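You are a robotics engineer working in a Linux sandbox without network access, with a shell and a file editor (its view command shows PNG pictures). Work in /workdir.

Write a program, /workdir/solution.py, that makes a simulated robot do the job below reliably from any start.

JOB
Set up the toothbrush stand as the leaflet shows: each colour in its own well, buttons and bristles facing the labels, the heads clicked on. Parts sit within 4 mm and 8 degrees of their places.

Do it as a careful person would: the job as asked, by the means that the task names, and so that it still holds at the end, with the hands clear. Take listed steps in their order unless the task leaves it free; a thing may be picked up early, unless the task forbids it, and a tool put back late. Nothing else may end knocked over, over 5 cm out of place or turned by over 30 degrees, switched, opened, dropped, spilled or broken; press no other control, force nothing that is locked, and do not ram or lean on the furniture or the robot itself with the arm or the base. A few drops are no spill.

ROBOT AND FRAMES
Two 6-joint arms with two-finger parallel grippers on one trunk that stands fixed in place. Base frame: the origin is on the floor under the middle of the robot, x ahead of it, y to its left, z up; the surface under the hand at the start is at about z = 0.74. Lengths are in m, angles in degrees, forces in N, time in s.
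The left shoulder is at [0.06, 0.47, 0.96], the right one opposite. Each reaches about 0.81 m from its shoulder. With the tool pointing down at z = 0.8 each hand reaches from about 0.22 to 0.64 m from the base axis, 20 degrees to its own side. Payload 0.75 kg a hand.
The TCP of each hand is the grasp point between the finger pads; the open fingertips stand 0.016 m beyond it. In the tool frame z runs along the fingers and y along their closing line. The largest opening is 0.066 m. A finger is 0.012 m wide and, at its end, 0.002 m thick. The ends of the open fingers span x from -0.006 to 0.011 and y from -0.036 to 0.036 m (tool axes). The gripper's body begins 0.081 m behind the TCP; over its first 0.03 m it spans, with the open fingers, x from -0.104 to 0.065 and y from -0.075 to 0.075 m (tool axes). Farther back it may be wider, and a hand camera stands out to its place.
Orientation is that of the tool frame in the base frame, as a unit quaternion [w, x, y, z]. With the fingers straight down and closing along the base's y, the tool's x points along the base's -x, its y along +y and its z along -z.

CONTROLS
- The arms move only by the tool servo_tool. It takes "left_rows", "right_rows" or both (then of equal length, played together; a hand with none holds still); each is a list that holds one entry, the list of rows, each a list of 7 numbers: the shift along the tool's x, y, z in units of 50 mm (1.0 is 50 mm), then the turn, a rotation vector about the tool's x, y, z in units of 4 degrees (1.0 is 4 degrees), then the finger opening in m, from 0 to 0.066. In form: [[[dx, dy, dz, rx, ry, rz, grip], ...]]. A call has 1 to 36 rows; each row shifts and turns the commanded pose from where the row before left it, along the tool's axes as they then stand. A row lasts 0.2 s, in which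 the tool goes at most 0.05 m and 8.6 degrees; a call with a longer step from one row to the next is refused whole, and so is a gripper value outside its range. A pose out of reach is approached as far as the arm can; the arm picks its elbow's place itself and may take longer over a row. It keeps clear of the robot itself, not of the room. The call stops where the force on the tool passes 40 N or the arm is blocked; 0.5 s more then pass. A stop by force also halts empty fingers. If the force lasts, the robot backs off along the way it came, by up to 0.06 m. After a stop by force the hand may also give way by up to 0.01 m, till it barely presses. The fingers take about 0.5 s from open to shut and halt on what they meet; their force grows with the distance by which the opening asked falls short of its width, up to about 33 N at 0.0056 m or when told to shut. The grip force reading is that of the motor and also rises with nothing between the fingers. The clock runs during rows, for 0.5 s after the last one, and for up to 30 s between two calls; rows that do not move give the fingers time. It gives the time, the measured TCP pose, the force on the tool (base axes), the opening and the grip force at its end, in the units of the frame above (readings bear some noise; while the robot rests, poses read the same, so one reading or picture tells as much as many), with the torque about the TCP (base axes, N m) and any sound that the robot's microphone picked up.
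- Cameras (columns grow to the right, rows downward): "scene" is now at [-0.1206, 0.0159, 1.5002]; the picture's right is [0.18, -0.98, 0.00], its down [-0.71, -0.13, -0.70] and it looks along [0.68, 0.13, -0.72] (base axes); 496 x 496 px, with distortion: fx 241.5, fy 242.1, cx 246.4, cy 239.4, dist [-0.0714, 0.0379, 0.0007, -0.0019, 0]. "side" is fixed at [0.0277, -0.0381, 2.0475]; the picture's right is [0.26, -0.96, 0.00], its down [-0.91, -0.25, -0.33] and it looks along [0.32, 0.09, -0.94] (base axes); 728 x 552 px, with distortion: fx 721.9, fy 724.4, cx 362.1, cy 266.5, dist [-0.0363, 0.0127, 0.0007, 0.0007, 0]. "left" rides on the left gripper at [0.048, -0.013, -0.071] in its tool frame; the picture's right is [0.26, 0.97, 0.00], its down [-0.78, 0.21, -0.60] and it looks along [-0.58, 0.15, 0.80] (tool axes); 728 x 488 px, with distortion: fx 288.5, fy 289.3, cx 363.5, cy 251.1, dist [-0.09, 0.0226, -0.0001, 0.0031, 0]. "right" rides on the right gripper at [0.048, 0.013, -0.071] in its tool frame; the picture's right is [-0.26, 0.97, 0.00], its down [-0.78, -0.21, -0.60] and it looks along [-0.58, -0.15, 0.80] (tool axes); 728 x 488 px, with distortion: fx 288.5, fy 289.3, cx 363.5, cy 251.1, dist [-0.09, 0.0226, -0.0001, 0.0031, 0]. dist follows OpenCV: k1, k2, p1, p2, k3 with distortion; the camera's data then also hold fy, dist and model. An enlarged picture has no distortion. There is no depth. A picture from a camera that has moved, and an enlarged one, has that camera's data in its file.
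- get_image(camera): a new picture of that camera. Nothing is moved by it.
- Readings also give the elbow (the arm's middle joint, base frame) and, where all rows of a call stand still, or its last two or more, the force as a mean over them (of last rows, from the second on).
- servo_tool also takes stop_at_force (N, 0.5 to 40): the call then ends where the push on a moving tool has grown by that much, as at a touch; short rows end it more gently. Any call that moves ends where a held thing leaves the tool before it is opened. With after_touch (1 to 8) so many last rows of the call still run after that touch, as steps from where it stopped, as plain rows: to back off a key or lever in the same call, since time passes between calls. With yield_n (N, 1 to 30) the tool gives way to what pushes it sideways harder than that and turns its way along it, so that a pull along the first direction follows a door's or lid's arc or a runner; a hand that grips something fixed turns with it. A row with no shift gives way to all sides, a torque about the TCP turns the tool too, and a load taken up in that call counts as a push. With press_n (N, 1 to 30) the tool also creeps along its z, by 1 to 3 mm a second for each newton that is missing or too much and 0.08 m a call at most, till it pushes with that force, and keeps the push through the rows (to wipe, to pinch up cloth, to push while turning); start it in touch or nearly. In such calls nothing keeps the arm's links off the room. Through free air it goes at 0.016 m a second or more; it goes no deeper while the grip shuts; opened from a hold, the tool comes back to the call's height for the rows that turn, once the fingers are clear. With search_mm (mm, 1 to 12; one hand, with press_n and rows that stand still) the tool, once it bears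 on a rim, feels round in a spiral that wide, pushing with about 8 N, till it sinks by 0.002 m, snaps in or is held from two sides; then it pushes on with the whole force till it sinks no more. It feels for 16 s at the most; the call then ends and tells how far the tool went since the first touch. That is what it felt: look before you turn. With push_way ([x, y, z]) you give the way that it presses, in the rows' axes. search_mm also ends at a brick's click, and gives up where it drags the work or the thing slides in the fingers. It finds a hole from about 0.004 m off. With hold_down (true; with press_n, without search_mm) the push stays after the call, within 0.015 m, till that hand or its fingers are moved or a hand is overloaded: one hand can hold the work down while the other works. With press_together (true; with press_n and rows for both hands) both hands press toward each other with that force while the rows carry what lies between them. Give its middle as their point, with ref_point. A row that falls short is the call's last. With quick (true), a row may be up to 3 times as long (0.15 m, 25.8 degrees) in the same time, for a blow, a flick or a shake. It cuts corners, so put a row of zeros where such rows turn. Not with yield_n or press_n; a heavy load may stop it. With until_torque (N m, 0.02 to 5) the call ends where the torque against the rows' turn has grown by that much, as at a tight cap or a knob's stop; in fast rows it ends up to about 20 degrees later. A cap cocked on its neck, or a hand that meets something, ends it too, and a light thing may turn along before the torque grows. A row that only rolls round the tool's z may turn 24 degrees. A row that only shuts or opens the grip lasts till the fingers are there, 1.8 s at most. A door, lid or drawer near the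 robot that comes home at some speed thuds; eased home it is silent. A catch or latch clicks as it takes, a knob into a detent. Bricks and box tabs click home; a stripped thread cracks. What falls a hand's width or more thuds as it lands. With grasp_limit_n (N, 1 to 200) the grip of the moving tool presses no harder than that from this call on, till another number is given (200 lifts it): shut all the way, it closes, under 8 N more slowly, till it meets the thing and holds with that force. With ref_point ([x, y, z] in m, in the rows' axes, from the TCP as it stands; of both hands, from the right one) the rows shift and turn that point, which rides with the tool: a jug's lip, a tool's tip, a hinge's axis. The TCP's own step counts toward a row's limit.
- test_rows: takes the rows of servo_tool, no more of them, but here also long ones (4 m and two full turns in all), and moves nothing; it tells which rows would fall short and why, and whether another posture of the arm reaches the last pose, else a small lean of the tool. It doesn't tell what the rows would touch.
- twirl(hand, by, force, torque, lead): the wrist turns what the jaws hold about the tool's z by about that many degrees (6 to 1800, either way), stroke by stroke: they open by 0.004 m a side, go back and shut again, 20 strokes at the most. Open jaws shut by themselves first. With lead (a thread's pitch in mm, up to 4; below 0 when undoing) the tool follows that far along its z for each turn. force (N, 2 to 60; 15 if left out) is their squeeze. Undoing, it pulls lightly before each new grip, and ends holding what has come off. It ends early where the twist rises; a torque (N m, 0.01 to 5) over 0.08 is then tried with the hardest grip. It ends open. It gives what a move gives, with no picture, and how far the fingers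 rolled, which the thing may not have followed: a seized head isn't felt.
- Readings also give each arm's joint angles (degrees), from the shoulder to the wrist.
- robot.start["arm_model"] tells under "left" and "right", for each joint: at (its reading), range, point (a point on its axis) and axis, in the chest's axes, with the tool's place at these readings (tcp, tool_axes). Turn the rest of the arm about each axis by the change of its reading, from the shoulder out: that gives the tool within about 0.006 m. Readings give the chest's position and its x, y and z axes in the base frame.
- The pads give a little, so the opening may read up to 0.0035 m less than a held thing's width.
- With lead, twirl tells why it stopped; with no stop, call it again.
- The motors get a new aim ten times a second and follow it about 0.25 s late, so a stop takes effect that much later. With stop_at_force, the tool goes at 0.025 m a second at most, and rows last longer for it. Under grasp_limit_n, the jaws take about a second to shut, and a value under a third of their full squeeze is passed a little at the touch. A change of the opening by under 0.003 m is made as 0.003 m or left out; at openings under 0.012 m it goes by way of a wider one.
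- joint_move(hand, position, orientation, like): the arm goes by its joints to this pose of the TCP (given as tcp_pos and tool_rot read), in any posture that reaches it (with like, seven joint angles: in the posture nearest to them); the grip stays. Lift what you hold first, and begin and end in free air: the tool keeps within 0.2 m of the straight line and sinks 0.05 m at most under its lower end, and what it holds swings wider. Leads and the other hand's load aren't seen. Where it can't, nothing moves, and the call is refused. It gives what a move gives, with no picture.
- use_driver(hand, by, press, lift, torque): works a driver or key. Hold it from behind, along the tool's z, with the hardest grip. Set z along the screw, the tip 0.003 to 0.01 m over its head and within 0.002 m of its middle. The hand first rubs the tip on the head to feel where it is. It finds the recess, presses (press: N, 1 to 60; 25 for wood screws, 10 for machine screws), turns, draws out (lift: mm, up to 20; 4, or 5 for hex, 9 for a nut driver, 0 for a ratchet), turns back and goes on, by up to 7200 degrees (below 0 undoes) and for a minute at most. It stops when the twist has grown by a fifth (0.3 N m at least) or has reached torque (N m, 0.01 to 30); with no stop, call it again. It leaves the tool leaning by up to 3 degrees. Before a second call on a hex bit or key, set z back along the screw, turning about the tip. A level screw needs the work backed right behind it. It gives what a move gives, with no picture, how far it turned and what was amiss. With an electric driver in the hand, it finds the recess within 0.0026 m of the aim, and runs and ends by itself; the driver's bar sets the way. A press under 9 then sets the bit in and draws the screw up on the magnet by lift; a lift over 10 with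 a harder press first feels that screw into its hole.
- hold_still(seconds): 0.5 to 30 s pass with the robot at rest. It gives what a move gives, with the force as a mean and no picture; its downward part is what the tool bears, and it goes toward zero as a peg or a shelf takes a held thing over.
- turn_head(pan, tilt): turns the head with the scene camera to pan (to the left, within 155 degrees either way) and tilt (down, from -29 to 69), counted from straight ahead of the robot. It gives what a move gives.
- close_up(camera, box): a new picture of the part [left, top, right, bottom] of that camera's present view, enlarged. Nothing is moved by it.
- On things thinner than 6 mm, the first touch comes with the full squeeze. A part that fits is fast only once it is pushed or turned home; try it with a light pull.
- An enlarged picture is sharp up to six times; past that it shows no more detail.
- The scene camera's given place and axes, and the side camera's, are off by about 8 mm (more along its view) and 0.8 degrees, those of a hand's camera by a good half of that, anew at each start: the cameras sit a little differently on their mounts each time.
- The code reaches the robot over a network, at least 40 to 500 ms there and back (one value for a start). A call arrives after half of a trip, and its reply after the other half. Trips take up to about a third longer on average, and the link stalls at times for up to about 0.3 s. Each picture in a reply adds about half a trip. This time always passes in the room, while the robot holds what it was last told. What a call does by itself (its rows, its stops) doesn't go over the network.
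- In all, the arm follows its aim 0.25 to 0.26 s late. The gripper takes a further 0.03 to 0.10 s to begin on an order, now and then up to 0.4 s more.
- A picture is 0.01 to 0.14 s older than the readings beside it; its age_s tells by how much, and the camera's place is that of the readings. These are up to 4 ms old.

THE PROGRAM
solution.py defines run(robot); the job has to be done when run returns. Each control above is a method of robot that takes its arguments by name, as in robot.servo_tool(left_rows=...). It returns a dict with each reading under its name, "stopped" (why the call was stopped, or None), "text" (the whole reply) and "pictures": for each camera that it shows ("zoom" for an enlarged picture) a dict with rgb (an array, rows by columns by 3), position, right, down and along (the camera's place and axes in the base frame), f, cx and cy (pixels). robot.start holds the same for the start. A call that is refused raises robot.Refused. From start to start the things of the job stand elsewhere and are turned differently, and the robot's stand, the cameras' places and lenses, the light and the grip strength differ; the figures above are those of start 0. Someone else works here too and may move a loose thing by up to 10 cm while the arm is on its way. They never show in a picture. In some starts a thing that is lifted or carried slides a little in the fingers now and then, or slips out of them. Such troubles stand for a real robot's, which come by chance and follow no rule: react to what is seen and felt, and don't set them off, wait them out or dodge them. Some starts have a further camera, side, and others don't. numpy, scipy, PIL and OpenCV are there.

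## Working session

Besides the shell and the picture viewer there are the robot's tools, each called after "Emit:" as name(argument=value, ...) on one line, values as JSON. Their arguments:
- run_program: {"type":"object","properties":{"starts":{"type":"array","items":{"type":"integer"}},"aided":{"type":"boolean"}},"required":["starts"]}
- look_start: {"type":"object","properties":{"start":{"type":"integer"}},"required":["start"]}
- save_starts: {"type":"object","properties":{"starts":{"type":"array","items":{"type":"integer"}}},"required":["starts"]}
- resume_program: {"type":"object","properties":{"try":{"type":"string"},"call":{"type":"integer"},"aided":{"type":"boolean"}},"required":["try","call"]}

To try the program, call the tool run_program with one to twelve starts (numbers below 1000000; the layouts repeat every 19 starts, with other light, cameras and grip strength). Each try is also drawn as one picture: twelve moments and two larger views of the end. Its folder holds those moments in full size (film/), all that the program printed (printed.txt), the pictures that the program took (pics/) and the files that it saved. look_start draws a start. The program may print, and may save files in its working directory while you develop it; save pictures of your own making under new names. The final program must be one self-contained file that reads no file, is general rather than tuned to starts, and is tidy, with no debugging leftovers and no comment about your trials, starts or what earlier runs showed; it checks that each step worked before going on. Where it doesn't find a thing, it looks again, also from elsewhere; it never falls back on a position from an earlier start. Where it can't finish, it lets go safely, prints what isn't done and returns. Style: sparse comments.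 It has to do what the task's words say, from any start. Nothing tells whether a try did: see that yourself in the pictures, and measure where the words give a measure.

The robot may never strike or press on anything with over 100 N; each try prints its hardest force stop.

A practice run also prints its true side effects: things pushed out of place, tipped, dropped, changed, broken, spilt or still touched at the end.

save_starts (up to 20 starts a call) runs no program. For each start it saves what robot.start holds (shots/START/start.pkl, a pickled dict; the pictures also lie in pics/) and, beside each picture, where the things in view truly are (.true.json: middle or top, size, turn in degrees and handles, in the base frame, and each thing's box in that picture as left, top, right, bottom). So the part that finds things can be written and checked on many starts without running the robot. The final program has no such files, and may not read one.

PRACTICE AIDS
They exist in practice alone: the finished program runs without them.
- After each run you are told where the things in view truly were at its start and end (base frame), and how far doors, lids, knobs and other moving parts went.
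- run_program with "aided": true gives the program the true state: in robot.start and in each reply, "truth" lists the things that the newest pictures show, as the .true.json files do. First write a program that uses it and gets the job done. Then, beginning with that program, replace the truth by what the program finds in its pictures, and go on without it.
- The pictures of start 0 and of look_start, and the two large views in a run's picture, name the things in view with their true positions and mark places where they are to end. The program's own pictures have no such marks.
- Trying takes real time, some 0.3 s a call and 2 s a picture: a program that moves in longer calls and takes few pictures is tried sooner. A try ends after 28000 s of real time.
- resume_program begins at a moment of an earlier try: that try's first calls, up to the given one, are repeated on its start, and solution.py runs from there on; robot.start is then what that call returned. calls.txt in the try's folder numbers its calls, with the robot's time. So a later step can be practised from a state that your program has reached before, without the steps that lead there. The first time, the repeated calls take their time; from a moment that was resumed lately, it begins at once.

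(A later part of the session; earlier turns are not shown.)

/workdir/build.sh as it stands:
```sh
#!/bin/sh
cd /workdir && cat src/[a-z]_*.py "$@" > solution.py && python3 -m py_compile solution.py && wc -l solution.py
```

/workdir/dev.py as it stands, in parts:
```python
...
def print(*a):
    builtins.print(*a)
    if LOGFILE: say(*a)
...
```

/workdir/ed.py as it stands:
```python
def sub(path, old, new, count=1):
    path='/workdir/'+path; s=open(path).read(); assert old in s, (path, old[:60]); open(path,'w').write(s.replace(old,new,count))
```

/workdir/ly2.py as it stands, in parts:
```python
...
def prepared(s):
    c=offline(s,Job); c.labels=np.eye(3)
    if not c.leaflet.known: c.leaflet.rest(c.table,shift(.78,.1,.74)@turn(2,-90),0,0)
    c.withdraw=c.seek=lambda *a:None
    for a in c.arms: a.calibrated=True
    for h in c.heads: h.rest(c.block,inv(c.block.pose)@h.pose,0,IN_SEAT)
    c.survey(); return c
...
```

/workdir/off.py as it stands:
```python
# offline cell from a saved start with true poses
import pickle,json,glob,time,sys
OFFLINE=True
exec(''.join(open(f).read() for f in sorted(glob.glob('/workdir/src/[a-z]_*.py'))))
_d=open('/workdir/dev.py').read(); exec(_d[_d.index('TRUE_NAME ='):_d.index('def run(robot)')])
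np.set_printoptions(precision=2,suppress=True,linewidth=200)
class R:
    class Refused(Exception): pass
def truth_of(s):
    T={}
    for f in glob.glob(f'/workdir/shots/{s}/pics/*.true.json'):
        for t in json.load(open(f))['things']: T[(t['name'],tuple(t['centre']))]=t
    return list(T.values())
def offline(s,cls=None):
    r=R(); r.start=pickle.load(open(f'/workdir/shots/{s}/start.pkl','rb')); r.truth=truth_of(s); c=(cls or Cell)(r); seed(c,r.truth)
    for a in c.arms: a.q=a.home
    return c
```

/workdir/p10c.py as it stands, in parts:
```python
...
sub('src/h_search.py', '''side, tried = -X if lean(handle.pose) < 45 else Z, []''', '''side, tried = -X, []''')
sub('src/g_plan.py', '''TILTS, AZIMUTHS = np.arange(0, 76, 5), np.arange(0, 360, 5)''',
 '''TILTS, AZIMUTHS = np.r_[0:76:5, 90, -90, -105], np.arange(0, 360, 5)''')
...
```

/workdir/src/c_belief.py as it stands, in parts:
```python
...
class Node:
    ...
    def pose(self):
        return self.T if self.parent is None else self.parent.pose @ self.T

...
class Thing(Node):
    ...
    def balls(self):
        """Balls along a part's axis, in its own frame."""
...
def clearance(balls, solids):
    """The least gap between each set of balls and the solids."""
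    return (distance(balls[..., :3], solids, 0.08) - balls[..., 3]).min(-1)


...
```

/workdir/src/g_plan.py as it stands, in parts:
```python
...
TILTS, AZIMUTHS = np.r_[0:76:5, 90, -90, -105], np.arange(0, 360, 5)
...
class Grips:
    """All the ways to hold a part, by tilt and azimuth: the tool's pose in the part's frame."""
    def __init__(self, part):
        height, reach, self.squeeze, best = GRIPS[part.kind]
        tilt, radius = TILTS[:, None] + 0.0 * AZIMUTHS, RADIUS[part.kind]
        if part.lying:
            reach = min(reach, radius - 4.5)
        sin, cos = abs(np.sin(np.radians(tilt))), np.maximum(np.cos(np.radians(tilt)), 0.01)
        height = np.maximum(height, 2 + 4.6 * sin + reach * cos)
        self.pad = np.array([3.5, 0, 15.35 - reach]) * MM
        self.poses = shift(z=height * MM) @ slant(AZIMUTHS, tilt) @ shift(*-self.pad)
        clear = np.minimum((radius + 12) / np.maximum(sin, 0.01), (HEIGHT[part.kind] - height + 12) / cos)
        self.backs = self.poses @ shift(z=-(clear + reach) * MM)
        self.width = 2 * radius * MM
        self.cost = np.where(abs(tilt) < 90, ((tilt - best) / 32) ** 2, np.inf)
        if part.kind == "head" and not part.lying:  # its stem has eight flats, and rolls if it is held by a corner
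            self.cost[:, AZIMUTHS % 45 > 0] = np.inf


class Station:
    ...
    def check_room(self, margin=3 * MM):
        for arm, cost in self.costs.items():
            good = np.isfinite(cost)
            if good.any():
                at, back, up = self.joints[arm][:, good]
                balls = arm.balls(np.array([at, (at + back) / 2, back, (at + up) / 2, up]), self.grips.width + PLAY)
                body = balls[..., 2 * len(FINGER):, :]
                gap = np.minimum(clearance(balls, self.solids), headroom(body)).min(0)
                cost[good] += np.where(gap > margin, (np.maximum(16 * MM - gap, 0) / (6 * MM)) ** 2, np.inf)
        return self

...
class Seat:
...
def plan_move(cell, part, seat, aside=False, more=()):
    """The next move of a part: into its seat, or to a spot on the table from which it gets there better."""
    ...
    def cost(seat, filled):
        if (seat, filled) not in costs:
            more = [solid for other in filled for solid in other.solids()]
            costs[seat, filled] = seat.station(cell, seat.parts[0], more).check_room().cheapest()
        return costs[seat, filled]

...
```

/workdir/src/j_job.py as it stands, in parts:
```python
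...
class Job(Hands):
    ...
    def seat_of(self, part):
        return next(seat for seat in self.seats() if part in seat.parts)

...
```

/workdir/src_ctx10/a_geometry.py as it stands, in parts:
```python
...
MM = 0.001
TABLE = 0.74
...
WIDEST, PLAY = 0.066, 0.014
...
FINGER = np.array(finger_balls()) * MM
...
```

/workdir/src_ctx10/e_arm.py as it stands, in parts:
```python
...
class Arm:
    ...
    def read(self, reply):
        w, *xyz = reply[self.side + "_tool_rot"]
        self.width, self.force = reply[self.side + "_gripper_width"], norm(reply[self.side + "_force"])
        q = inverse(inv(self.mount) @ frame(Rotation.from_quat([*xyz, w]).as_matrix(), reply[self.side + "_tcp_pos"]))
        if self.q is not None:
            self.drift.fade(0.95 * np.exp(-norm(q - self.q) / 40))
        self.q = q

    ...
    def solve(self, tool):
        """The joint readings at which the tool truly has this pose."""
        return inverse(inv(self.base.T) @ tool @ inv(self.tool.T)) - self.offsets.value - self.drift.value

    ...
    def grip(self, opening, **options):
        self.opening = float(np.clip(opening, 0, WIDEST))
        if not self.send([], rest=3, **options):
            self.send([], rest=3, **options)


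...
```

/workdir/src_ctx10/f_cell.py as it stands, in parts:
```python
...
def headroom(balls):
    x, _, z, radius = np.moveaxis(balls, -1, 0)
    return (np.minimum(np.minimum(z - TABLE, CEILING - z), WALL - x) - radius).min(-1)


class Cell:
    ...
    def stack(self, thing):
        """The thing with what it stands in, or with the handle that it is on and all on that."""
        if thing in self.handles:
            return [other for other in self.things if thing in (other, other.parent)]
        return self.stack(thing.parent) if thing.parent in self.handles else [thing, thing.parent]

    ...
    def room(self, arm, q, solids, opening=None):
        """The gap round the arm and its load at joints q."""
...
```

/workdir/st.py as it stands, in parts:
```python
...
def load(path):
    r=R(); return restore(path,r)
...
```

```bash
cd /workdir && cat st.py ly2.py; ls runs/032_start115 | head -60; grep -n "too close" -B6 runs/032_start115/log.txt | head -60
```

```text
exec(open('/workdir/off.py').read())
_d=open('/workdir/dev.py').read(); exec(_d[_d.index('class Saver'):_d.index('class Spy')])
def load(path):
    r=R(); return restore(path,r)
def picture_files(run):
    return sorted((f[:-4] for f in glob.glob(f'/workdir/runs/{run}/pics/*_zoom.png')), key=lambda f: int(f.split('/')[-1].split('_')[0]))
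def picture_calls(run):
    return [int(l.split()[0]) for l in open(f'/workdir/runs/{run}/calls.txt') if 'close_up' in l]
def picture_data(f):
    d=json.load(open(f+'.json')); d['rgb']=cv2.imread(f+'.png')[...,::-1]; return d
exec(open('off.py').read())
def prepared(s):
    c=offline(s,Job); c.labels=np.eye(3)
    if not c.leaflet.known: c.leaflet.rest(c.table,shift(.78,.1,.74)@turn(2,-90),0,0)
    c.withdraw=c.seek=lambda *a:None
    for a in c.arms: a.calibrated=True
    for h in c.heads: h.rest(c.block,inv(c.block.pose)@h.pose,0,IN_SEAT)
    c.survey(); return c
if __name__=='__main__':
  for s in (0,3):
    for kind in ('timer','handle','head','hood'):
        c=prepared(s); n={'timer':0,'handle':1,'head':3,'hood':4}[kind]
        for st in c.stages[:n]:
            for seat in st:
                p=next(p for p in seat.parts if not isinstance(p.parent,Thing) or p.parent is c.block); p.rest(seat.host,seat.T,0,IN_SEAT); seat.part=p
        seat=c.stages[n][0]; p=seat.parts[0]; x,y=place(p.pose)[:2]; row=[]
        if kind=='head': x-=.0;y+=.07
        for ang in range(0,360,30):
            p.rest(c.table,shift(x,y,TABLE+RADIUS[kind]*MM)@turn(2,ang)@turn(1,90)@shift(z=-p.height/2),0,IN_SEAT)
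            src=source_of(c,p); m=plan_move(c,p,seat,kind=='handle')
            row.append(f"{src.cheapest():.0f}/{m.cost:.0f}"+('L' if lean(m.seat.pose)>45 else 'r' if m.seat.host is c.table else '')+f"t{TILTS[m.grip[0]]}")
        print(s,kind,round(x,2),round(y,2),' '.join(row),flush=True)
calls.txt
film
film.png
log.txt
o000.jpg
o001.jpg
o002.jpg
o003.jpg
o004.jpg
o006.jpg
o007.jpg
o009.jpg
o010.jpg
o011.jpg
o012.jpg
o014.jpg
o015.jpg
o017.jpg
o018.jpg
o020.jpg
o021.jpg
o023.jpg
o024.jpg
o027.jpg
o029.jpg
o030.jpg
o032.jpg
o033.jpg
o035.jpg
o036.jpg
o038.jpg
o039.jpg
o041.jpg
o042.jpg
o044.jpg
o045.jpg
o047.jpg
o048.jpg
o050.jpg
o051.jpg
o053.jpg
o054.jpg
o056.jpg
o057.jpg
o059.jpg
o060.jpg
o062.jpg
o063.jpg
o065.jpg
o066.jpg
o068.jpg
o069.jpg
o071.jpg
o072.jpg
o074.jpg
o075.jpg
o077.jpg
o078.jpg
o080.jpg
o081.jpg
84-Setback: the timer is not where it was
85-  LOSE timer call 79 pic 24
86-    f 26 scene timer: q0.71 n104 at [327.1 162.2 752. ] lean 90 true[ 16.1 -33.8  12.    0. ] 3s
87-TAKE timer left tilt 60 cost 8.4 call 85 t 156  LYING 
88-    m 29 left timer: q0.98 s11 n114 d0.5 true[ 15.8 -34.1  11.6   0. ]
89-    m 30 left timer: q0.90 s3 n114 LOOSE1 d0.4 true[ 15.5 -34.4  11.6   0. ]
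90:Setback: the timer is too close to something
91-TAKE timer left tilt 55 cost 11.9 call 98 t 187  LYING 
92-    m 32 left stand: q1.00 s2 n14 d0.1 true[-1.5  2.3 -0.   0.3]
93-    m 32 left timer: q0.99 s13 n114 d1.0 true[ 16.7 -34.3  11.5   0. ]
94-    m 33 left timer: q0.90 s3 n114 d0.0 true[ 16.7 -34.4  11.4   0. ]
95:Setback: the timer is too close to something
96-TAKE timer left tilt 75 cost 15.0 call 111 t 215  LYING 
97-    m 35 left timer: q0.87 s0 n94 d0.0 true[ 16.7 -34.3  11.4   0. ]
98-    m 36 left timer: q0.92 s3 n90 d0.1 true[ 16.6 -34.3  11.5   0. ]
99:Setback: the timer is too close to something
100-TAKE timer left tilt 50 cost 19.9 call 124 t 241  LYING 
101-    m 38 left stand: q1.00 s0 n18 d0.0 true[-1.5  2.1 -0.   0.3]
102-    m 38 left timer: q0.93 s4 n114 d0.2 true[ 16.8 -34.3  11.5   0. ]
103-    m 39 left timer: q0.91 s3 n114 d0.0 true[ 16.8 -34.3  11.5   0. ]
104:Setback: the timer is too close to something
105-TAKE timer left tilt 75 cost 23.4 call 136 t 265  LYING 
106-    m 41 left timer: q0.83 s0 n94 LOOSE1 d0.0 true[ 16.8 -34.3  11.5   0. ]
107-    m 42 left timer: q0.94 s3 n89 d0.1 true[ 16.7 -34.3  11.5   0. ]
108:Setback: the timer is too close to something
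109-TAKE timer left tilt 50 cost 28.4 call 149 t 290  LYING 
110-    m 44 left stand: q1.00 s0 n16 d0.0 true[-1.6  2.  -0.   0.4]
111-    m 44 left timer: q0.94 s3 n114 d0.1 true[ 16.8 -34.4  11.5   0. ]
112-    m 45 left timer: q0.91 s2 n114 d0.0 true[ 16.8 -34.3  11.5   0. ]
113:Setback: the timer is too close to something
114-TAKE timer left tilt 75 cost 31.8 call 161 t 314  LYING 
115-    m 47 left timer: q0.86 s0 n94 LOOSE1 d0.0 true[ 16.8 -34.3  11.5   0. ]
116-    m 48 left timer: q0.92 s3 n91 d0.1 true[ 16.8 -34.3  11.5   0. ]
117:Setback: the timer is too close to something
118-TAKE timer left tilt 50 cost 36.9 call 174 t 340  LYING 
119-    m 50 left stand: q1.00 s0 n19 d0.0 true[-1.6  2.  -0.   0.4]
120-    m 50 left timer: q0.93 s3 n114 d0.1 true[ 16.8 -34.3  11.5   0. ]
121-    m 51 left timer: q0.91 s2 n114 d0.0 true[ 16.8 -34.3  11.5   0. ]
122:Setback: the timer is too close to something
123-TAKE timer left tilt 75 cost 40.3 call 186 t 364  LYING 
124-    m 53 left timer: q0.83 s0 n94 LOOSE1 d0.0 true[ 16.8 -34.4  11.5   0. ]
125-    m 54 left timer: q0.93 s1 n92 d0.0 true[ 16.8 -34.3  11.5   0. ]
126:Setback: the timer is too close to something
127-TAKE timer left tilt 50 cost 45.5 call 199 t 389  LYING 
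128-    m 56 left stand: q1.00 s0 n19 d0.0 true[-1.6  2.  -0.   0.4]
129-    m 56 left timer: q0.94 s4 n114 d0.0 true[ 16.9 -34.3  11.5   0. ]
130-    m 57 left timer: q0.91 s1 n114 d0.0 true[ 16.9 -34.3  11.4   0. ]
131:Setback: the timer is too close to something
132-TAKE timer left tilt 75 cost 48.8 call 211 t 413  LYING 
133-    m 59 left timer: q0.84 s0 n94 LOOSE1 d0.0 true[ 16.9 -34.3  11.4   0. ]
134-    m 60 left timer: q0.93 s3 n89 d0.1 true[ 16.8 -34.3  11.5   0. ]
135:Setback: the timer is too close to something
136-TAKE timer left tilt 50 cost 54.0 call 224 t 438  LYING 
137-    m 62 left stand: q1.00 s0 n15 d0.0 true[-1.7  2.  -0.   0.4]
138-    m 62 left timer: q0.93 s3 n114 d0.0 true[ 16.8 -34.3  11.4   0. ]
139-    m 63 left timer: q0.91 s3 n114 d0.0 true[ 16.8 -34.3  11.4   0. ]
140:Setback: the timer is too close to something
141-TAKE timer left tilt 75 cost 57.3 call 236 t 462  LYING 
142-    m 65 left timer: q0.84 s0 n94 LOOSE1 d0.0 true[ 16.8 -34.3  11.4   0. ]
143-    m 66 left timer: q0.91 s4 n89 LOOSE1 d0.1 true[ 16.8 -34.3  11.4   0. ]
```

```bash
cd /workdir && cat src/e_arm.py src/c_belief.py
```

```text
# ---------------------------------------------------------------- the arms

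# The command has to lead a joint by its sag plus its friction; both grow with the torque that it bears.
SAG = np.array([0, -0.21, -0.105, -0.75, -0.35, 0])
FRICTION = np.array([0.12, 0.52, 0.28, 0.13, 0.19, 0.13])
LOAD_FRICTION = np.array([0, 0.09, 0, 0, 0, 0])
STIFFNESS = np.array([43, 265, 227, 78, 95, 10.4])
MASSES = ((1, 0.2, 0.8), (2, 0.18, 0.73), (4, 0.1, 0.7))


class Arm:
    def __init__(self, cell, side):
        self.cell, self.side, self.sign = cell, side, 1 if side == "left" else -1
        belief, start = cell.belief, cell.robot.start
        self.mount = shift(0.06, self.sign * 0.47, 0.96)
        self.base = Node(belief, None, self.mount, spread(1.0, 0.05))
        self.offsets = Offsets(belief, [2.2, 0.5, 0.5, 2.2, 2.2, 2.2])
        self.drift = Offsets(belief, [0.08] * 6)
        self.tool = Node(belief, self, cov=spread(0.4, 0.2))
        self.q = self.part = self.hold = self.held_width = self.retreat = None
        self.read(start)
        data = start["pictures"][side]
        lens = inv(self.pose) @ told_pose(data)
        self.camera = Camera(belief, side, data, self.tool, lens, spread([3, 3, 5], 0.4))
        self.aim, self.opening, self.calibrated, self.claims = self.q, WIDEST, False, []
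        self.way, self.learnt = np.zeros(6, int), np.zeros((3, 6))
        self.home = inverse(inv(self.mount) @ shift(0.40, self.sign * 0.55, 1.12) @ slant(self.sign * 14, 45))

    def read(self, reply):
        w, *xyz = reply[self.side + "_tool_rot"]
        self.width, self.force = reply[self.side + "_gripper_width"], norm(reply[self.side + "_force"])
        q = inverse(inv(self.mount) @ frame(Rotation.from_quat([*xyz, w]).as_matrix(), reply[self.side + "_tcp_pos"]))
        if self.q is not None:
            self.drift.fade(0.95 * np.exp(-norm(q - self.q) / 40))
        self.q = q

    def frames(self, q):
        return [self.base.T @ T for T in forward(q + self.offsets.value + self.drift.value)]

    @property
    def pose(self):
        return self.frames(self.q)[-1]

    def locate(self):
        frames, J = self.frames(self.q), self.base.locate()[1]
        J[:, self.offsets.slot] = J[:, self.drift.slot] = twists(frames)
        return frames[-1], J

    def tool_at(self, q):
        return self.frames(q)[-1] @ self.tool.T

    def solve(self, tool):
        """The joint readings at which the tool truly has this pose."""
        return inverse(inv(self.base.T) @ tool @ inv(self.tool.T)) - self.offsets.value - self.drift.value

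    def drawn_in(self, tools):
        """These poses, brought in to where the elbow is well bent: a straight arm reads its friction as a push."""
        wrists = apply(tools, -HAND * Z) - place(self.mount)
        return shift(*wrists.T * np.minimum(EASY_REACH / norm(wrists) - 1, 0)) @ tools

    def balls(self, q=None, opening=None, part=None, lens=True):
        """Balls that fill the arm at q, the fingers first, with the part that it carries."""
        frames = self.frames(self.q if q is None else q)
        tool = frames[-1] @ self.tool.T
        finger = FINGER + [0, (opening or max(self.width, self.opening)) / 2, 0, 0]
        hand = [finger, finger * [1, -1, 1, 1], PALM] + [LENS_BALLS * [1, self.sign, 1, 1]] * lens
        groups = [(tool, np.vstack(hand)), (frames[2], FOREARM_BALLS), (frames[1], UPPER_ARM_BALLS)]
        if part is not None:
            groups.append((tool @ part.T, part.balls()))
        centres = np.concatenate([apply(T, balls[:, :3]) for T, balls in groups], -2)
        radii = np.concatenate([balls[:, 3:] for _, balls in groups])
        return np.concatenate([centres, np.broadcast_to(radii, centres.shape[:-1] + (1,))], -1)

    def lead(self, q):
        frames = forward(q)
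        J, torque = twists(frames), np.zeros(6)
        for link, reach, mass in MASSES:
            centre = apply(frames[link], Z * reach)
            torque[:link + 1] += (J.T @ np.r_[-Z, np.cross(centre, -Z)])[:link + 1] * 9.81 * mass
        return SAG * torque + self.way * (FRICTION + LOAD_FRICTION * abs(torque)) + self.learnt[self.way, range(6)]

    def steer(self, step, least=0.02):
        self.way = np.where(abs(step) > least, np.sign(step), self.way).astype(int)

    def learn(self, q):
        self.learnt[self.way, range(6)] += 0.45 * np.clip(q - self.q, -0.6, 0.6)
        self.learnt = np.clip(self.learnt, -1.2, 1.2)

    def send(self, aims, rest=1, **options):
        rows, T = [], forward(self.aim)[-1]
        for goal in forward(np.reshape(aims, (-1, 6)))[-1]:
            step, T = log(inv(T) @ goal), goal
            parts = int(max(norm(step[:3]) / 0.045, np.degrees(norm(step[3:])) / 8)) + 1
            for k in range(parts):
                ahead = Rotation.from_rotvec(-step[3:] * k / parts).apply(step[:3])
                rows.append([*(ahead / 0.05 / parts), *(np.degrees(step[3:]) / 4 / parts)])
        rows = [[float(v) for v in (*row, self.opening)] for row in rows + [[0] * 6] * rest]
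        if len(aims):
            self.aim = aims[-1]
        for first in range(0, len(rows), 36):
            if not self.drive("servo_tool", **{self.side + "_rows": [rows[first:first + 36]]}, **options):
                return False
        return True

    def drive(self, control, **arguments):
        stopped = self.cell.call(control, **arguments)["stopped"]
        if stopped:
            self.aim = self.q
        gone = "left the tool" in (stopped or "")
        if self.part is not None and (gone or self.width < self.held_width - 3 * MM):
            self.feel(gone)
        return not stopped

    def feel(self, gone):
        """Tells whether the part has left the narrowing fingers, or has only slid to a thinner place."""
        if not gone:
            self.cell.call("hold_still", seconds=1.5)
        part, self.held_width = self.part, self.width
        if gone or self.width < THINNEST[part.kind] * MM - 3.5 * MM:
            self.part, self.claims = None, []
            self.grip(2 * RADIUS[part.kind] * MM + PLAY)
            raise Lost(part)
        part.loosen(part.slack)

    def follow(self, path, pace, **options):
        """Goes through these joint readings, by at most `pace` metres a row and easing at both ends."""
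        corners = np.array([self.q, *path])
        fine = np.vstack([np.linspace(a, b, int(abs(b - a).max()) + 1, endpoint=False)
                          for a, b in zip(corners, corners[1:])] + [corners[-1]])
        marks = apply(forward(fine)[-1], [[0, 0, 0], [0.2, 0, 0], [0, 0, -HAND], [0, 0, 0.1]])
        run = np.r_[0, np.cumsum(norm(np.diff(marks, axis=0)).max(1) + 1e-9)]
        stops = [min(0.001, run[-1] / 2)]
        while stops[-1] < run[-1]:
            stops.append(stops[-1] + min(pace, 0.004 + 0.45 * min(stops[-1], run[-1] - stops[-1])))
        stops = np.array(stops) * run[-1] / stops[-1]
        qs = np.array([np.interp(stops, run, joint) for joint in fine.T]).T
        aims = []
        for before, q, after in zip([self.q, *qs], qs, [*qs[1:], qs[-1]]):
            self.steer(after - q if len(aims) == 0 else q - before)
            aims.append(q + self.lead(q))
        return self.send(aims, **options)

    def line(self, tool, pace=0.012, **options):
        """Takes the tool straight to this pose."""
        start = self.tool.pose
        step = log(inv(start) @ tool)
        count = int(norm(step[:3]) / 0.01) + 1
        path = self.solve(np.array([start @ exp(step * (k + 1) / count) for k in range(count)]))
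        return self.follow(path, pace, **options)

    def jump(self, aim):
        """A short move by the joints, which also pins down the commanded pose."""
        T = self.mount @ forward(aim)[-1]
        *xyz, w = Rotation.from_matrix(T[:3, :3]).as_quat().tolist()
        like = np.insert(aim * [-self.sign, 1, 1, -self.sign, 1, -self.sign], 2, 0)
        before, self.aim = self.aim, aim
        try:
            return self.drive("joint_move", hand=self.side, position=place(T).tolist(), orientation=[w, *xyz],
                              like=like.tolist())
        except self.cell.robot.Refused:
            self.aim = before
            return self.send([aim])

    def expect(self, free):
        if not free:
            raise Setback(f"the {self.side} hand met something")

    def arrive(self, q):
        self.jump(q + self.lead(q))
        self.learn(q)

    def glide(self, tool):
        """A short, straight move in free air."""
        self.expect(self.line(tool))
        self.learn(self.solve(tool))

    def creep(self, tools, free):
        """Goes from the first of these close poses through the others by the joints, which is steadier than rows."""
        path = self.solve(tools)
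        for before, q in zip(path, path[1:]):
            self.steer(q - before)
            self.expect(self.jump(q + self.lead(q)))
            if free:
                self.learn(q)

    def settle(self, tool, point, sideways, upwards=1.5 * MM):
        """Trims the pose in free air till `point` (in the tool's frame) is where it should be."""
        q = self.solve(tool)
        for _ in range(5):
            miss = apply(tool, point) - apply(self.tool.pose, point)
            if norm(miss[:2]) < sideways and abs(miss[2]) < upwards:
                return
            self.steer(q - self.q, np.array([0.06, 0.2, 0.2, 0.25, 0.25, 0.3]))
            self.expect(self.send([q + self.lead(q)]))
            self.learn(q)

    def push(self, tool, point, force, trim):
        """Winds the joints up so that, at this pose, `point` bears straight down with this force."""
        q = self.solve(tool)
        frames = self.frames(q)
        torque = twists(frames).T @ np.r_[-Z, np.cross(apply(tool, point), -Z)] * force
        return self.send([q + self.lead(q) + np.degrees(torque / STIFFNESS) + trim], rest=2)

    def grip(self, opening, **options):
        self.opening = float(np.clip(opening, 0, WIDEST))
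        if not self.send([], rest=3, **options):
            self.send([], rest=3, **options)


def slant(azimuth, tilt):
    """The tool pointing down, tilted outwards along the azimuth, with its camera beneath."""
    return turn(2, azimuth) @ turn(1, 180 - np.asarray(tilt, float))


# ---------------------------------------------------------------- the filter

class Belief:
    """Kalman filter over the small errors of many six-fold unknowns."""

    SIZE = 6 * 32

    def __init__(self):
        self.P = np.zeros((self.SIZE, self.SIZE))
        self.members = []

    def enrol(self, member):
        self.members.append(member)
        return slice(6 * len(self.members) - 6, 6 * len(self.members))

    def fade(self, slot, keep, noise):
        self.P[slot] *= keep
        self.P[:, slot] *= keep
        self.P[slot, slot] += noise

    def relate(self, viewer, node):
        """The node's pose as the viewer has it, and how that hangs on the unknowns."""
        (A, JA), (B, JB) = viewer.locate(), node.locate()
        return inv(A) @ B, adjoint(inv(B)) @ (JB - JA)

    def correct(self, H, weight, pull):
        PH = self.P @ H.T
        gain = PH @ np.linalg.inv(np.eye(6) + weight @ H @ PH)
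        step = gain @ pull
        self.P -= gain @ weight @ PH.T
        self.P = (self.P + self.P.T) / 2
        for member in self.members:
            member.nudge(step[member.slot])


class Offsets:
    """How far six joints truly stand from their readings, in degrees."""

    def __init__(self, belief, degrees):
        self.belief, self.slot = belief, belief.enrol(self)
        self.value, self.cov = np.zeros(6), np.diag(np.radians(degrees) ** 2)
        self.fade(0)

    def fade(self, keep):
        self.value *= keep
        self.belief.fade(self.slot, keep, (1 - keep ** 2) * self.cov)

    def nudge(self, step):
        self.value += np.degrees(step)


class Node:
    """A frame with an uncertain pose on its parent (or in the room)."""

    def __init__(self, belief, parent=None, T=np.eye(4), cov=0):
        self.belief, self.slot = belief, belief.enrol(self)
        self.put(parent, T, cov)

    def put(self, parent, T, cov):
        self.parent, self.T = parent, T
        self.belief.fade(self.slot, 0, cov)

    def loosen(self, cov):
        self.belief.fade(self.slot, 1, cov)

    def nudge(self, step):
        self.T = self.T @ exp(step)

    @property
    def pose(self):
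        return self.T if self.parent is None else self.parent.pose @ self.T

    def locate(self):
        T, J = (np.eye(4), np.zeros((6, Belief.SIZE))) if self.parent is None else self.parent.locate()
        T = T @ self.T
        J[:, self.slot] += adjoint(T)
        return T, J


LIFT = 25 * MM


class Thing(Node):
    def __init__(self, table, kind, colour=None):
        super().__init__(table.belief, table)
        self.kind, self.colour = kind, colour
        self.name = f"{colour} {kind}" if colour else kind
        self.height = HEIGHT[kind] * MM
        self.found = self.strayed = self.fallen = False
        self.faced = kind != "handle"
        self.slack, self.lift, self.tries = 0, LIFT, 0

    @property
    def known(self):
        return self.found and (self.parent.known if isinstance(self.parent, Thing) else True)

    @property
    def loose(self):
        """Whether it is on the table."""
        return self.parent.parent is None

    @property
    def lying(self):
        return lean(self.pose) > 45

    def laid(self, directions, roll):
        """Its poses when it lies with its middle over the origin."""
        pose = shift(z=RADIUS[self.kind] * MM) @ turn(1, 90) @ turn(2, roll) @ shift(z=-self.height / 2)
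        return list(turn(2, directions) @ pose)

    def rest(self, parent, T, cov, slack, lift=LIFT):
        """Notes where it now is, how far it might stray from there, and how high it has to go to come free."""
        self.put(parent, T, cov)
        self.found, self.slack, self.lift = True, slack, lift

    def jostle(self):
        """Allows for the little that a touch may have moved it."""
        self.loosen(self.slack * (0.08 if isinstance(self.parent, Thing) else 0.01))

    def yaw_doubt(self):
        return np.degrees(np.sqrt(self.belief.P[self.slot, self.slot][5, 5]))

    def outline(self, eye):
        rows = OUTLINES[self.kind](eye / MM, self)
        rows[:, :3] *= MM
        return rows

    def solids(self, pose=None):
        pose = self.pose if pose is None else pose
        return [(pose @ T, size) for T, size in SOLIDS[self.kind]]

    def corners(self):
        signs = np.array(list(itertools.product((-1, 1), repeat=3)))
        return np.vstack([apply(T, signs * (size[:3] + [size[3], size[3], 0])) for T, size in self.solids()])

    def balls(self):
        """Balls along a part's axis, in its own frame."""
        radius = RADIUS[self.kind] * MM
        if self.kind == "ring":
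            return np.c_[spokes(np.arange(8) * np.pi / 4) * 6.5 * MM + Z * 4.5 * MM, np.full(8, 4.5 * MM)]
        z = np.linspace(0.7 * radius, self.height - 0.7 * radius, round(self.height / radius))
        return np.c_[0 * z, 0 * z, z, np.full(len(z), radius)]


def distance(points, solids, reach):
    """Signed distance of each point from the nearest solid, as far as `reach`."""
    flat = points.reshape(-1, 3)
    x, y, z = np.ascontiguousarray(flat.T, np.float32)
    nearest = np.full(len(flat), reach)
    for T, size in solids:
        half = abs(T[:3, :3]) @ (size[:3] + [size[3], size[3], 0]) + reach
        low, high = (T[:3, 3] - half).astype(np.float32), (T[:3, 3] + half).astype(np.float32)
        close = np.flatnonzero((z < high[2]) & (x > low[0]) & (x < high[0]) & (y > low[1]) & (y < high[1]))
        if len(close):
            p = abs((flat[close] - T[:3, 3]) @ T[:3, :3]) - size[:3]
            across = np.hypot(np.maximum(p[:, 0], 0), np.maximum(p[:, 1], 0)) - size[3]
            across += np.minimum(np.maximum(p[:, 0], p[:, 1]), 0)
            outside = np.hypot(np.maximum(across, 0), np.maximum(p[:, 2], 0))
            nearest[close] = np.minimum(nearest[close], outside + np.minimum(np.maximum(across, p[:, 2]), 0))
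    return nearest.reshape(points.shape[:-1])


def clearance(balls, solids):
    """The least gap between each set of balls and the solids."""
    return (distance(balls[..., :3], solids, 0.08) - balls[..., 3]).min(-1)


def in_sight(eye, points, solids, balls):
    """Which points the eye sees past the solids and balls."""
    length = norm(eye - points)
    rays = (eye - points) / length[:, None]
    steps = np.r_[1.5, 3, 5, 8, 12, np.arange(17, 320, 8)] * MM
    samples = points[:, None] + rays[:, None] * np.minimum(steps, length[:, None])[..., None]
    seen = distance(samples, solids, MM).min(1) > -0.7 * MM
    offset = balls[:, :3] - points[:, None]
    reach = np.clip((offset * rays[:, None]).sum(-1), 0, length[:, None])
    return seen & (norm(offset - reach[..., None] * rays[:, None]) > balls[:, 3] + MM).all(1)
```

```bash
cd /workdir && ls runs/032_start115/*.pkl | head; grep -n "FINGER\b\|^PALM\|LENS_BALLS =" -A3 src/a_geometry.py src/b_shapes.py | head -50
cat > tc.py <<'E'
exec(open('st.py').read())
import sys
fs=sorted(glob.glob('runs/032_start115/state*.pkl'))
c=load(fs[2])
part=c.timer
print(part.pose.round(3), part.lying)
m=plan_move(c,part,c.seat_of(part))
arm=m.arm; g=Grips(part); hold=g.poses[m.grip]
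arm.opening=g.width+PLAY
q=arm.solve(part.pose@hold)
print(m.cost,m.grip,TILTS[m.grip[0]],AZIMUTHS[m.grip[1]],(part.pose@hold).round(3))
solids=c.solids(c.stack(part))
b=arm.balls(q)
print('room',c.room(arm,q,solids),'clear',clearance(b,solids),'head',headroom(b))
h=b[:,2]-TABLE-b[:,3]
i=np.argsort(h)[:6]; print(i,(h[i]/MM).round(1),(b[i,3]/MM).round(1),len(FINGER))
E
python3 tc.py
```

```text
runs/032_start115/state0061.pkl
runs/032_start115/state0079.pkl
runs/032_start115/state0094.pkl
runs/032_start115/state0107.pkl
runs/032_start115/state0120.pkl
runs/032_start115/state0133.pkl
runs/032_start115/state0145.pkl
runs/032_start115/state0158.pkl
runs/032_start115/state0170.pkl
runs/032_start115/state0183.pkl
src/a_geometry.py:185:FINGER = np.array(finger_balls()) * MM
src/a_geometry.py:186:PALM = np.array([(x, y, -94, 14) for x in (-20, 0, 20) for y in range(-63, 64, 21)]
src/a_geometry.py-187-                + [(-10, 0, -120, 36), (0, 0, -160, 38), (0, 0, -200, 38),
src/a_geometry.py-188-                   (-55, 0, -125, 24), (-88, 0, -112, 33)]) * MM
src/a_geometry.py:189:LENS_BALLS = np.array([(53, -14, -80, 17), (32, -8, -86, 9)]) * MM
src/a_geometry.py-190-FOREARM_BALLS = np.array([(0, 0, z, 36) for z in range(0, 280, 45)]) * MM
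src/a_geometry.py-191-UPPER_ARM_BALLS = np.array([(0, 0, z, 48) for z in range(0, 301, 60)]) * MM
[[ 0.01 -0.88 -0.48  0.33]
 [-0.01 -0.48  0.88  0.16]
 [-1.   -0.   -0.01  0.75]
 [ 0.    0.    0.    1.  ]] True
11.916183412912572 (np.int64(11), np.int64(1)) 55 5 [[ 0.44 -0.87  0.22  0.3 ]
 [-0.69 -0.48 -0.55  0.22]
 [ 0.58  0.09 -0.81  0.76]
 [ 0.    0.    0.    1.  ]]
room -0.001068401566695616 clear 0.017166697523576066 head -0.001068401566695616
[36 40 37 44  0 41] [-1.1  0.4  1.   2.3  2.4  2.6] [1.1 1.6 1.1 2.3 1.1 1.6] 36
```

```bash
cd /workdir && cat > tc2.py <<'E'
exec(open('ly2.py').read().split("if __name__")[0])
c=prepared(0)
for p in (c.rings[0],c.timer):
    g=Grips(p); arm=c.arms[0]
    q=arm.solve(p.pose@g.poses[:,0]); b=arm.balls(q,g.width+PLAY)
    print(p.name,(headroom(b[:,:2*len(FINGER)])/MM).round(1), (p.pose[2,3]-TABLE)/MM)
E
python3 tc2.py; cat dry.py | head -60; grep -n "^PLAY\|PLAY =" src/*.py
```

```text
pink ring [  1.3   1.3   1.3   1.3   1.2   1.2   1.2   1.2   1.2   1.2   1.1   1.1   1.1   1.1   1.    0.4  -7.8 -24.9 -43.1] 0.0
timer [45.  43.5 42.4 41.7 41.5 41.9 42.8 44.5 46.8 49.7 53.3 57.5 62.2 67.4 73.  76.8 80.8 24.5  2.4] 0.0
exec(open('off.py').read())
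import traceback
N=dict(calls=0,pics=0); OUT=[]; GAP=[]
def send(self,aims,rest=1,**o):
    N['calls']+=1
    if len(aims):
        c=self.cell; qs=np.array(aims)
        if not getattr(c,'close',0): GAP.append(c.room(self,qs,c.solids([self.part])).min())
        self.q=self.aim=aims[-1]
    if self.opening>0: self.width=self.opening
    elif 'grasp_limit_n' in o: self.width=2*RADIUS[self.cell.errand[0].kind]*MM-.001
    return True
Arm.send=send; Arm.jump=lambda s,aim:send(s,[aim]); Arm.lead=lambda s,q:0*q; Arm.learn=lambda s,q:None
def push(s,*a): s.q=s.solve(shift(z=-.014*(not s.cell.clicked))@s.tool.pose); s.cell.clicked=True; return True
Arm.push=push
_line=Arm.line
def line_(s,*a,**k):
    s.cell.close=1; r=_line(s,*a,**k); s.cell.close=0; return r
Arm.line=line_
_creep=Arm.creep
def creep_(s,*a,**k):
    s.cell.close=1; _creep(s,*a,**k); s.cell.close=0
Arm.creep=creep_
def photo(s,cam,pts):
    N['pics']+=1; b=cam.box(pts); k=cam.size[0]/(b[2]-b[0]); p=object.__new__(Picture); p.camera=cam; p.f=cam.lens[0,0]*k; p.centre=(cam.lens[:2,2]-b[:2])*k; p.size=cam.size.astype(int); return p
Cell.photo=photo
def measure(s,p,t):
    n=len(s.viewer(p,t)(inv(p.camera.pose)@t.pose))
    if n<14 and t is (s.errand or [0])[0]: OUT.append(f'({p.camera.name} blind)')
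    return True if n>=14 else None
Cell.measure=measure
Hands.track=lambda *a:None
Search.front=lambda s,p,t:(0,15,0); Search.calibrate=Search.comb=lambda *a:None; Search.patrol=lambda s,t:s.withdraw()
_put=Hands.put
def put(s,m):
    _put(s,m); OUT.append(f"{m.part.kind[:4]} {m.arm.side[0]} t{TILTS[m.grip[0]]} c{m.cost:.0f}"+(f' via{m.seat.T[:2,3]}' if m.seat.host is s.table else ''))
Hands.put=put
_peer=Cell.peer
def peer(s,*a,**k):
    c=_peer(s,*a,**k)
    if c is s.camera: OUT.append('(no vantage)')
    return c
Cell.peer=peer
_route=Cell.route
def route(s,arm,goal):
    try: return _route(s,arm,goal)
    except Setback:
        import inspect
        print('NOWAY',len(OUT),[f.function for f in inspect.stack()[1:5]],arm.side,arm.part and arm.part.name,arm.q.round(),goal.round(),'room',s.room(arm,np.array([arm.q,goal]),s.solids([arm.part]))*1e3,place(arm.tool_at(np.array([arm.q,goal])))); raise
Cell.route=route
for s in map(int,sys.argv[1:]):
    c=offline(s,Job); t0=time.time(); N.update(calls=0,pics=0); OUT.clear(); GAP.clear(); c.labels=np.eye(3)
    if not c.leaflet.known: c.leaflet.rest(c.table,shift(.78,.1,.74)@turn(2,-90),0,0)
    for h in c.heads: h.rest(c.block,inv(c.block.pose)@h.pose,0,IN_SEAT)
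    for h in c.handles: h.faced=False
    for k,t in enumerate(c.rings):
        if not t.known: t.rest(c.table,shift(.3+.04*k,.6,.74),0,IN_SEAT)
    try: c.work(); c.finish()
    except Exception: print(traceback.format_exc()[-1200:])
    print(s,'|'.join(OUT),N,'gap',round(min(GAP)*1e3,1),'cpu',round(time.time()-t0),flush=True)
src/a_geometry.py:131:WIDEST, PLAY = 0.066, 0.014
```

```bash
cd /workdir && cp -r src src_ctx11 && (time python3 ly2.py) > ly_before.txt 2>&1 &
cd /workdir && sleep 3 && cat > p11a.py <<'E'
from ed import sub
sub('src/g_plan.py','''            reach = min(reach, radius - 4.5)
''','''            reach = min(reach, max(radius - 6.5, 2.5))
''')
sub('src/g_plan.py','''                cost[good] += np.where(gap > margin, (np.maximum(16 * MM - gap, 0) / (6 * MM)) ** 2, np.inf)
''','''                gap[self.part.lying & (headroom(balls[0]) < 0.7 * MM)] = 0
                cost[good] += np.where(gap > margin, (np.maximum(16 * MM - gap, 0) / (6 * MM)) ** 2, np.inf)
''')
E
head -20 off.py; python3 p11a.py && python3 tc.py && time python3 ly2.py; cat ly_before.txt
```

```text
# offline cell from a saved start with true poses
import pickle,json,glob,time,sys
OFFLINE=True
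exec(''.join(open(f).read() for f in sorted(glob.glob('/workdir/src/[a-z]_*.py'))))
_d=open('/workdir/dev.py').read(); exec(_d[_d.index('TRUE_NAME ='):_d.index('def run(robot)')])
np.set_printoptions(precision=2,suppress=True,linewidth=200)
class R:
    class Refused(Exception): pass
def truth_of(s):
    T={}
    for f in glob.glob(f'/workdir/shots/{s}/pics/*.true.json'):
        for t in json.load(open(f))['things']: T[(t['name'],tuple(t['centre']))]=t
    return list(T.values())
def offline(s,cls=None):
    r=R(); r.start=pickle.load(open(f'/workdir/shots/{s}/start.pkl','rb')); r.truth=truth_of(s); c=(cls or Cell)(r); seed(c,r.truth)
    for a in c.arms: a.q=a.home
    return c
[[ 0.01 -0.88 -0.48  0.33]
 [-0.01 -0.48  0.88  0.16]
 [-1.   -0.   -0.01  0.75]
 [ 0.    0.    0.    1.  ]] True
12.514403261516325 (np.int64(15), np.int64(1)) 75 5 [[ 0.49 -0.87  0.06  0.3 ]
 [-0.83 -0.48 -0.28  0.22]
 [ 0.27  0.09 -0.96  0.76]
 [ 0.    0.    0.    1.  ]]
room 0.0015919643361976975 clear 0.032 head 0.0015919643361976975
[36 37 38 40 39 41] [1.6 2.5 3.5 3.7 4.4 4.7] [1.1 1.1 1.1 1.6 1.1 1.6] 36
0 timer 0.49 -0.01 99/inft0 99/4Lt-105 99/inft0 1/2t55 4/4t65 7/8t75 2/3t70 99/inft0 99/inft0 6/11rt75 99/inft0 99/inft0
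0 handle 0.58 0.25 99/0Lt-105 99/0Lt-90 2/8rt65 1/7rt50 2/7rt55 3/8rt65 2/7rt55 2/7rt50 1/7rt50 7/12rt75 99/0Lt-105 99/2Lt-105
0 head 0.31 -0.06 2/9t75 99/24Lt-90 99/26Lt90 1/5t75 1/7t55 1/7t75 99/24Lt90 1/9t75 99/24Lt90 99/24Lt90 1/9rt55 2/24Lt90
0 hood 0.6 -0.14 99/inft0 99/inft0 99/inft0 99/inft0 99/inft0 99/inft0 5/6t75 99/inft0 5/7t60 6/7t75 99/inft0 99/inft0
3 timer 0.26 0.07 6/11rt75 99/0Lt90 6/7t60 3/4t70 99/1Lt-90 99/0Lt-105 99/2Lt90 99/1Lt-90 99/0Lt-90 5/8t70 5/9t55 99/0Lt90
3 handle 0.39 0.4 99/1Lt-105 1/6rt50 1/6rt50 1/7rt50 2/8rt55 4/10rt60 6/11rt75 3/8rt60 2/7rt60 99/1Lt-105 99/0Lt90 99/1Lt-90
3 head 0.3 0.02 4/24Lt90 5/24Lt90 99/25Lt-90 1/24Lt90 4/25Lt90 5/24Lt90 99/28Lt90 3/25Lt90 0/7rt55 99/27Lt90 0/8rt55 2/24Lt90
3 hood 0.5 -0.18 99/0Lt90 99/0Lt90 4/10rt75 1/7rt70 1/6rt50 1/6rt55 1/7rt55 2/8rt65 1/7rt60 1/6rt55 1/6rt50 1/7rt65
0 timer 0.49 -0.01 99/inft0 99/4Lt-105 99/inft0 1/2t55 4/5t65 7/8t75 2/3t70 99/inft0 99/inft0 7/12rt75 99/inft0 99/inft0
0 handle 0.58 0.25 99/0Lt-105 99/0Lt-90 2/8rt65 1/7rt55 2/7rt55 3/8rt65 2/7rt55 2/7rt55 1/7rt50 6/12rt75 99/0Lt-105 99/2Lt-105
0 head 0.31 -0.06 2/9t75 99/1Lt-90 99/2Lt90 1/4t70 1/4t60 1/7t75 99/1Lt90 1/9t75 2/0Lt90 99/0Lt90 1/8rt55 2/0Lt90
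0 hood 0.6 -0.14 99/inft0 99/inft0 99/inft0 99/inft0 99/inft0 99/inft0 5/6t75 99/inft0 5/7t60 6/8t75 99/inft0 99/inft0
3 timer 0.26 0.07 6/12rt75 99/0Lt90 6/12rt75 3/5t65 99/1Lt-90 99/0Lt-105 99/4Lt90 99/1Lt-90 99/0Lt-90 6/12rt75 99/1Lt-90 99/0Lt90
3 handle 0.39 0.4 99/1Lt-105 1/6rt50 1/7rt50 2/7rt50 2/8rt55 4/10rt60 6/11rt75 3/8rt60 2/7rt60 99/1Lt-105 99/0Lt90 99/1Lt-90
3 head 0.3 0.02 4/0Lt90 4/1Lt90 99/2Lt-90 1/0Lt90 4/1Lt90 5/1Lt90 99/4Lt90 3/1Lt90 0/7rt55 99/3Lt90 0/8rt55 1/7rt50
3 hood 0.5 -0.18 99/0Lt90 99/0Lt90 4/10rt75 1/7rt70 1/6rt55 1/6rt55 1/7rt55 2/8rt65 1/7rt60 1/6rt55 1/6rt55 1/7rt65

real	5m12.681s
user	5m1.938s
sys	0m0.376s
real	5m13.455s
user	9m58.882s
sys	0m0.833s
```

```bash
cd /workdir && awk 'length>120' src/*.py; cat drop.py; python3 dry.py 0 & python3 dry.py 7; wait; ./build.sh dev.py drop.py
```

```text
# ---- development only: lets parts go on purpose, to practise the recovery
STANDS = np.array([[0.361, 0.069], [0.424, 0.095], [0.5, 0.169], [0.436, 0.224], [0.514, 0.073], [0.467, 0.193], [0.518, 0.147], [0.583, 0.146], [0.533, 0.031], [0.54, 0.181], [0.345, 0.227], [0.385, 0.136], [0.43, 0.112], [0.532, 0.112], [0.413, 0.12], [0.413, 0.211], [0.489, -0.099], [0.468, 0.236], [0.379, 0.085]])
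DROPS = {10: [('timer', 'high'), ('head', 'high')], 11: [('handle', 'way'), ('head', 'way')], 12: [('timer', 'way'), ('hood', 'high')],
         13: [('handle', 'high'), ('head', 'lift')], 14: [('head', 'high'), ('hood', 'way')], 15: [('ring', 'way'), ('head', 'way')],
         16: [('timer', 'high'), ('hood', 'way')], 17: [('head', 'way'), ('hood', 'high')], 18: [('handle', 'way'), ('ring', 'high')],
         0: [('ring', 'lift'), ('head', 'high')], 1: [('timer', 'high'), ('head', 'lift')], 2: [('handle', 'high'), ('hood', 'high')]}
PLAN = None
def due(cell, part, phase):
    global PLAN
    if PLAN is None:
        c = [t for t in cell.robot.truth if t['name'] == 'toothbrush stand'][0]['centre'][:2]
        PLAN = list(DROPS.get(int(norm(STANDS - c).argmin()), [])) if 'RESUME' not in globals() else []
    if (part.kind, phase) in PLAN:
        PLAN.remove((part.kind, phase)); print('  DROP', part.name, phase, 'call', cell.robot.n); return True
def release(arm):
    w = min(arm.width + .008, .066); rows = [[0.] * 6 + [float(w)]] * 5 + [[0.] * 7] * 2
    arm.drive('servo_tool', **{arm.side + '_rows': [rows]})
_take2 = Hands.take
def drop_take(self, move):
    _take2(self, move); arm = move.arm
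    if due(self, move.part, 'lift'): release(arm)
    if due(self, move.part, 'high'): arm.line(shift(z=.06) @ arm.tool.pose); release(arm)
    if due(self, move.part, 'way'):
        goal = move.seat.goal(move.bearing) @ shift(z=move.seat.entry + .04) @ inv(move.part.T); way = self.route(arm, arm.solve(goal))
        arm.follow(way[:max(1, len(way) // 2)], .03); release(arm)
Hands.take = drop_take
_sight2 = Hands.sight
def drop_sight(self, arm, seat, camera):
    if seat.host is not self.table and due(self, arm.part, 'seat'): release(arm)
    return _sight2(self, arm, seat, camera)
Hands.sight = drop_sight
not in truth leaflet
Done.
7 time l t30 c0|hand l t25 c0|hand l t20 c0|hand l t15 c0|ring l t15 c0|ring l t20 c0|ring l t30 c1|head l t40 c3|head r t35 c6 via[0.32 0.14]|head l t30 c0|head r t35 c6 via[0.36 0.14]|head l t40 c0|hood l t45 c1|hood l t35 c0|hood l t35 c0 {'calls': 525, 'pics': 135} gap 10.8 cpu 69
Done.
0 time r t25 c0|hand l t20 c0|hand l t20 c0|hand l t20 c0|ring l t15 c0|ring l t15 c0|ring l t15 c0|head l t30 c0|head r t45 c1|head r t35 c1|hood r t35 c0|hood l t40 c1|hood r t70 c5 {'calls': 477, 'pics': 121} gap 10.8 cpu 89
2331 solution.py
```

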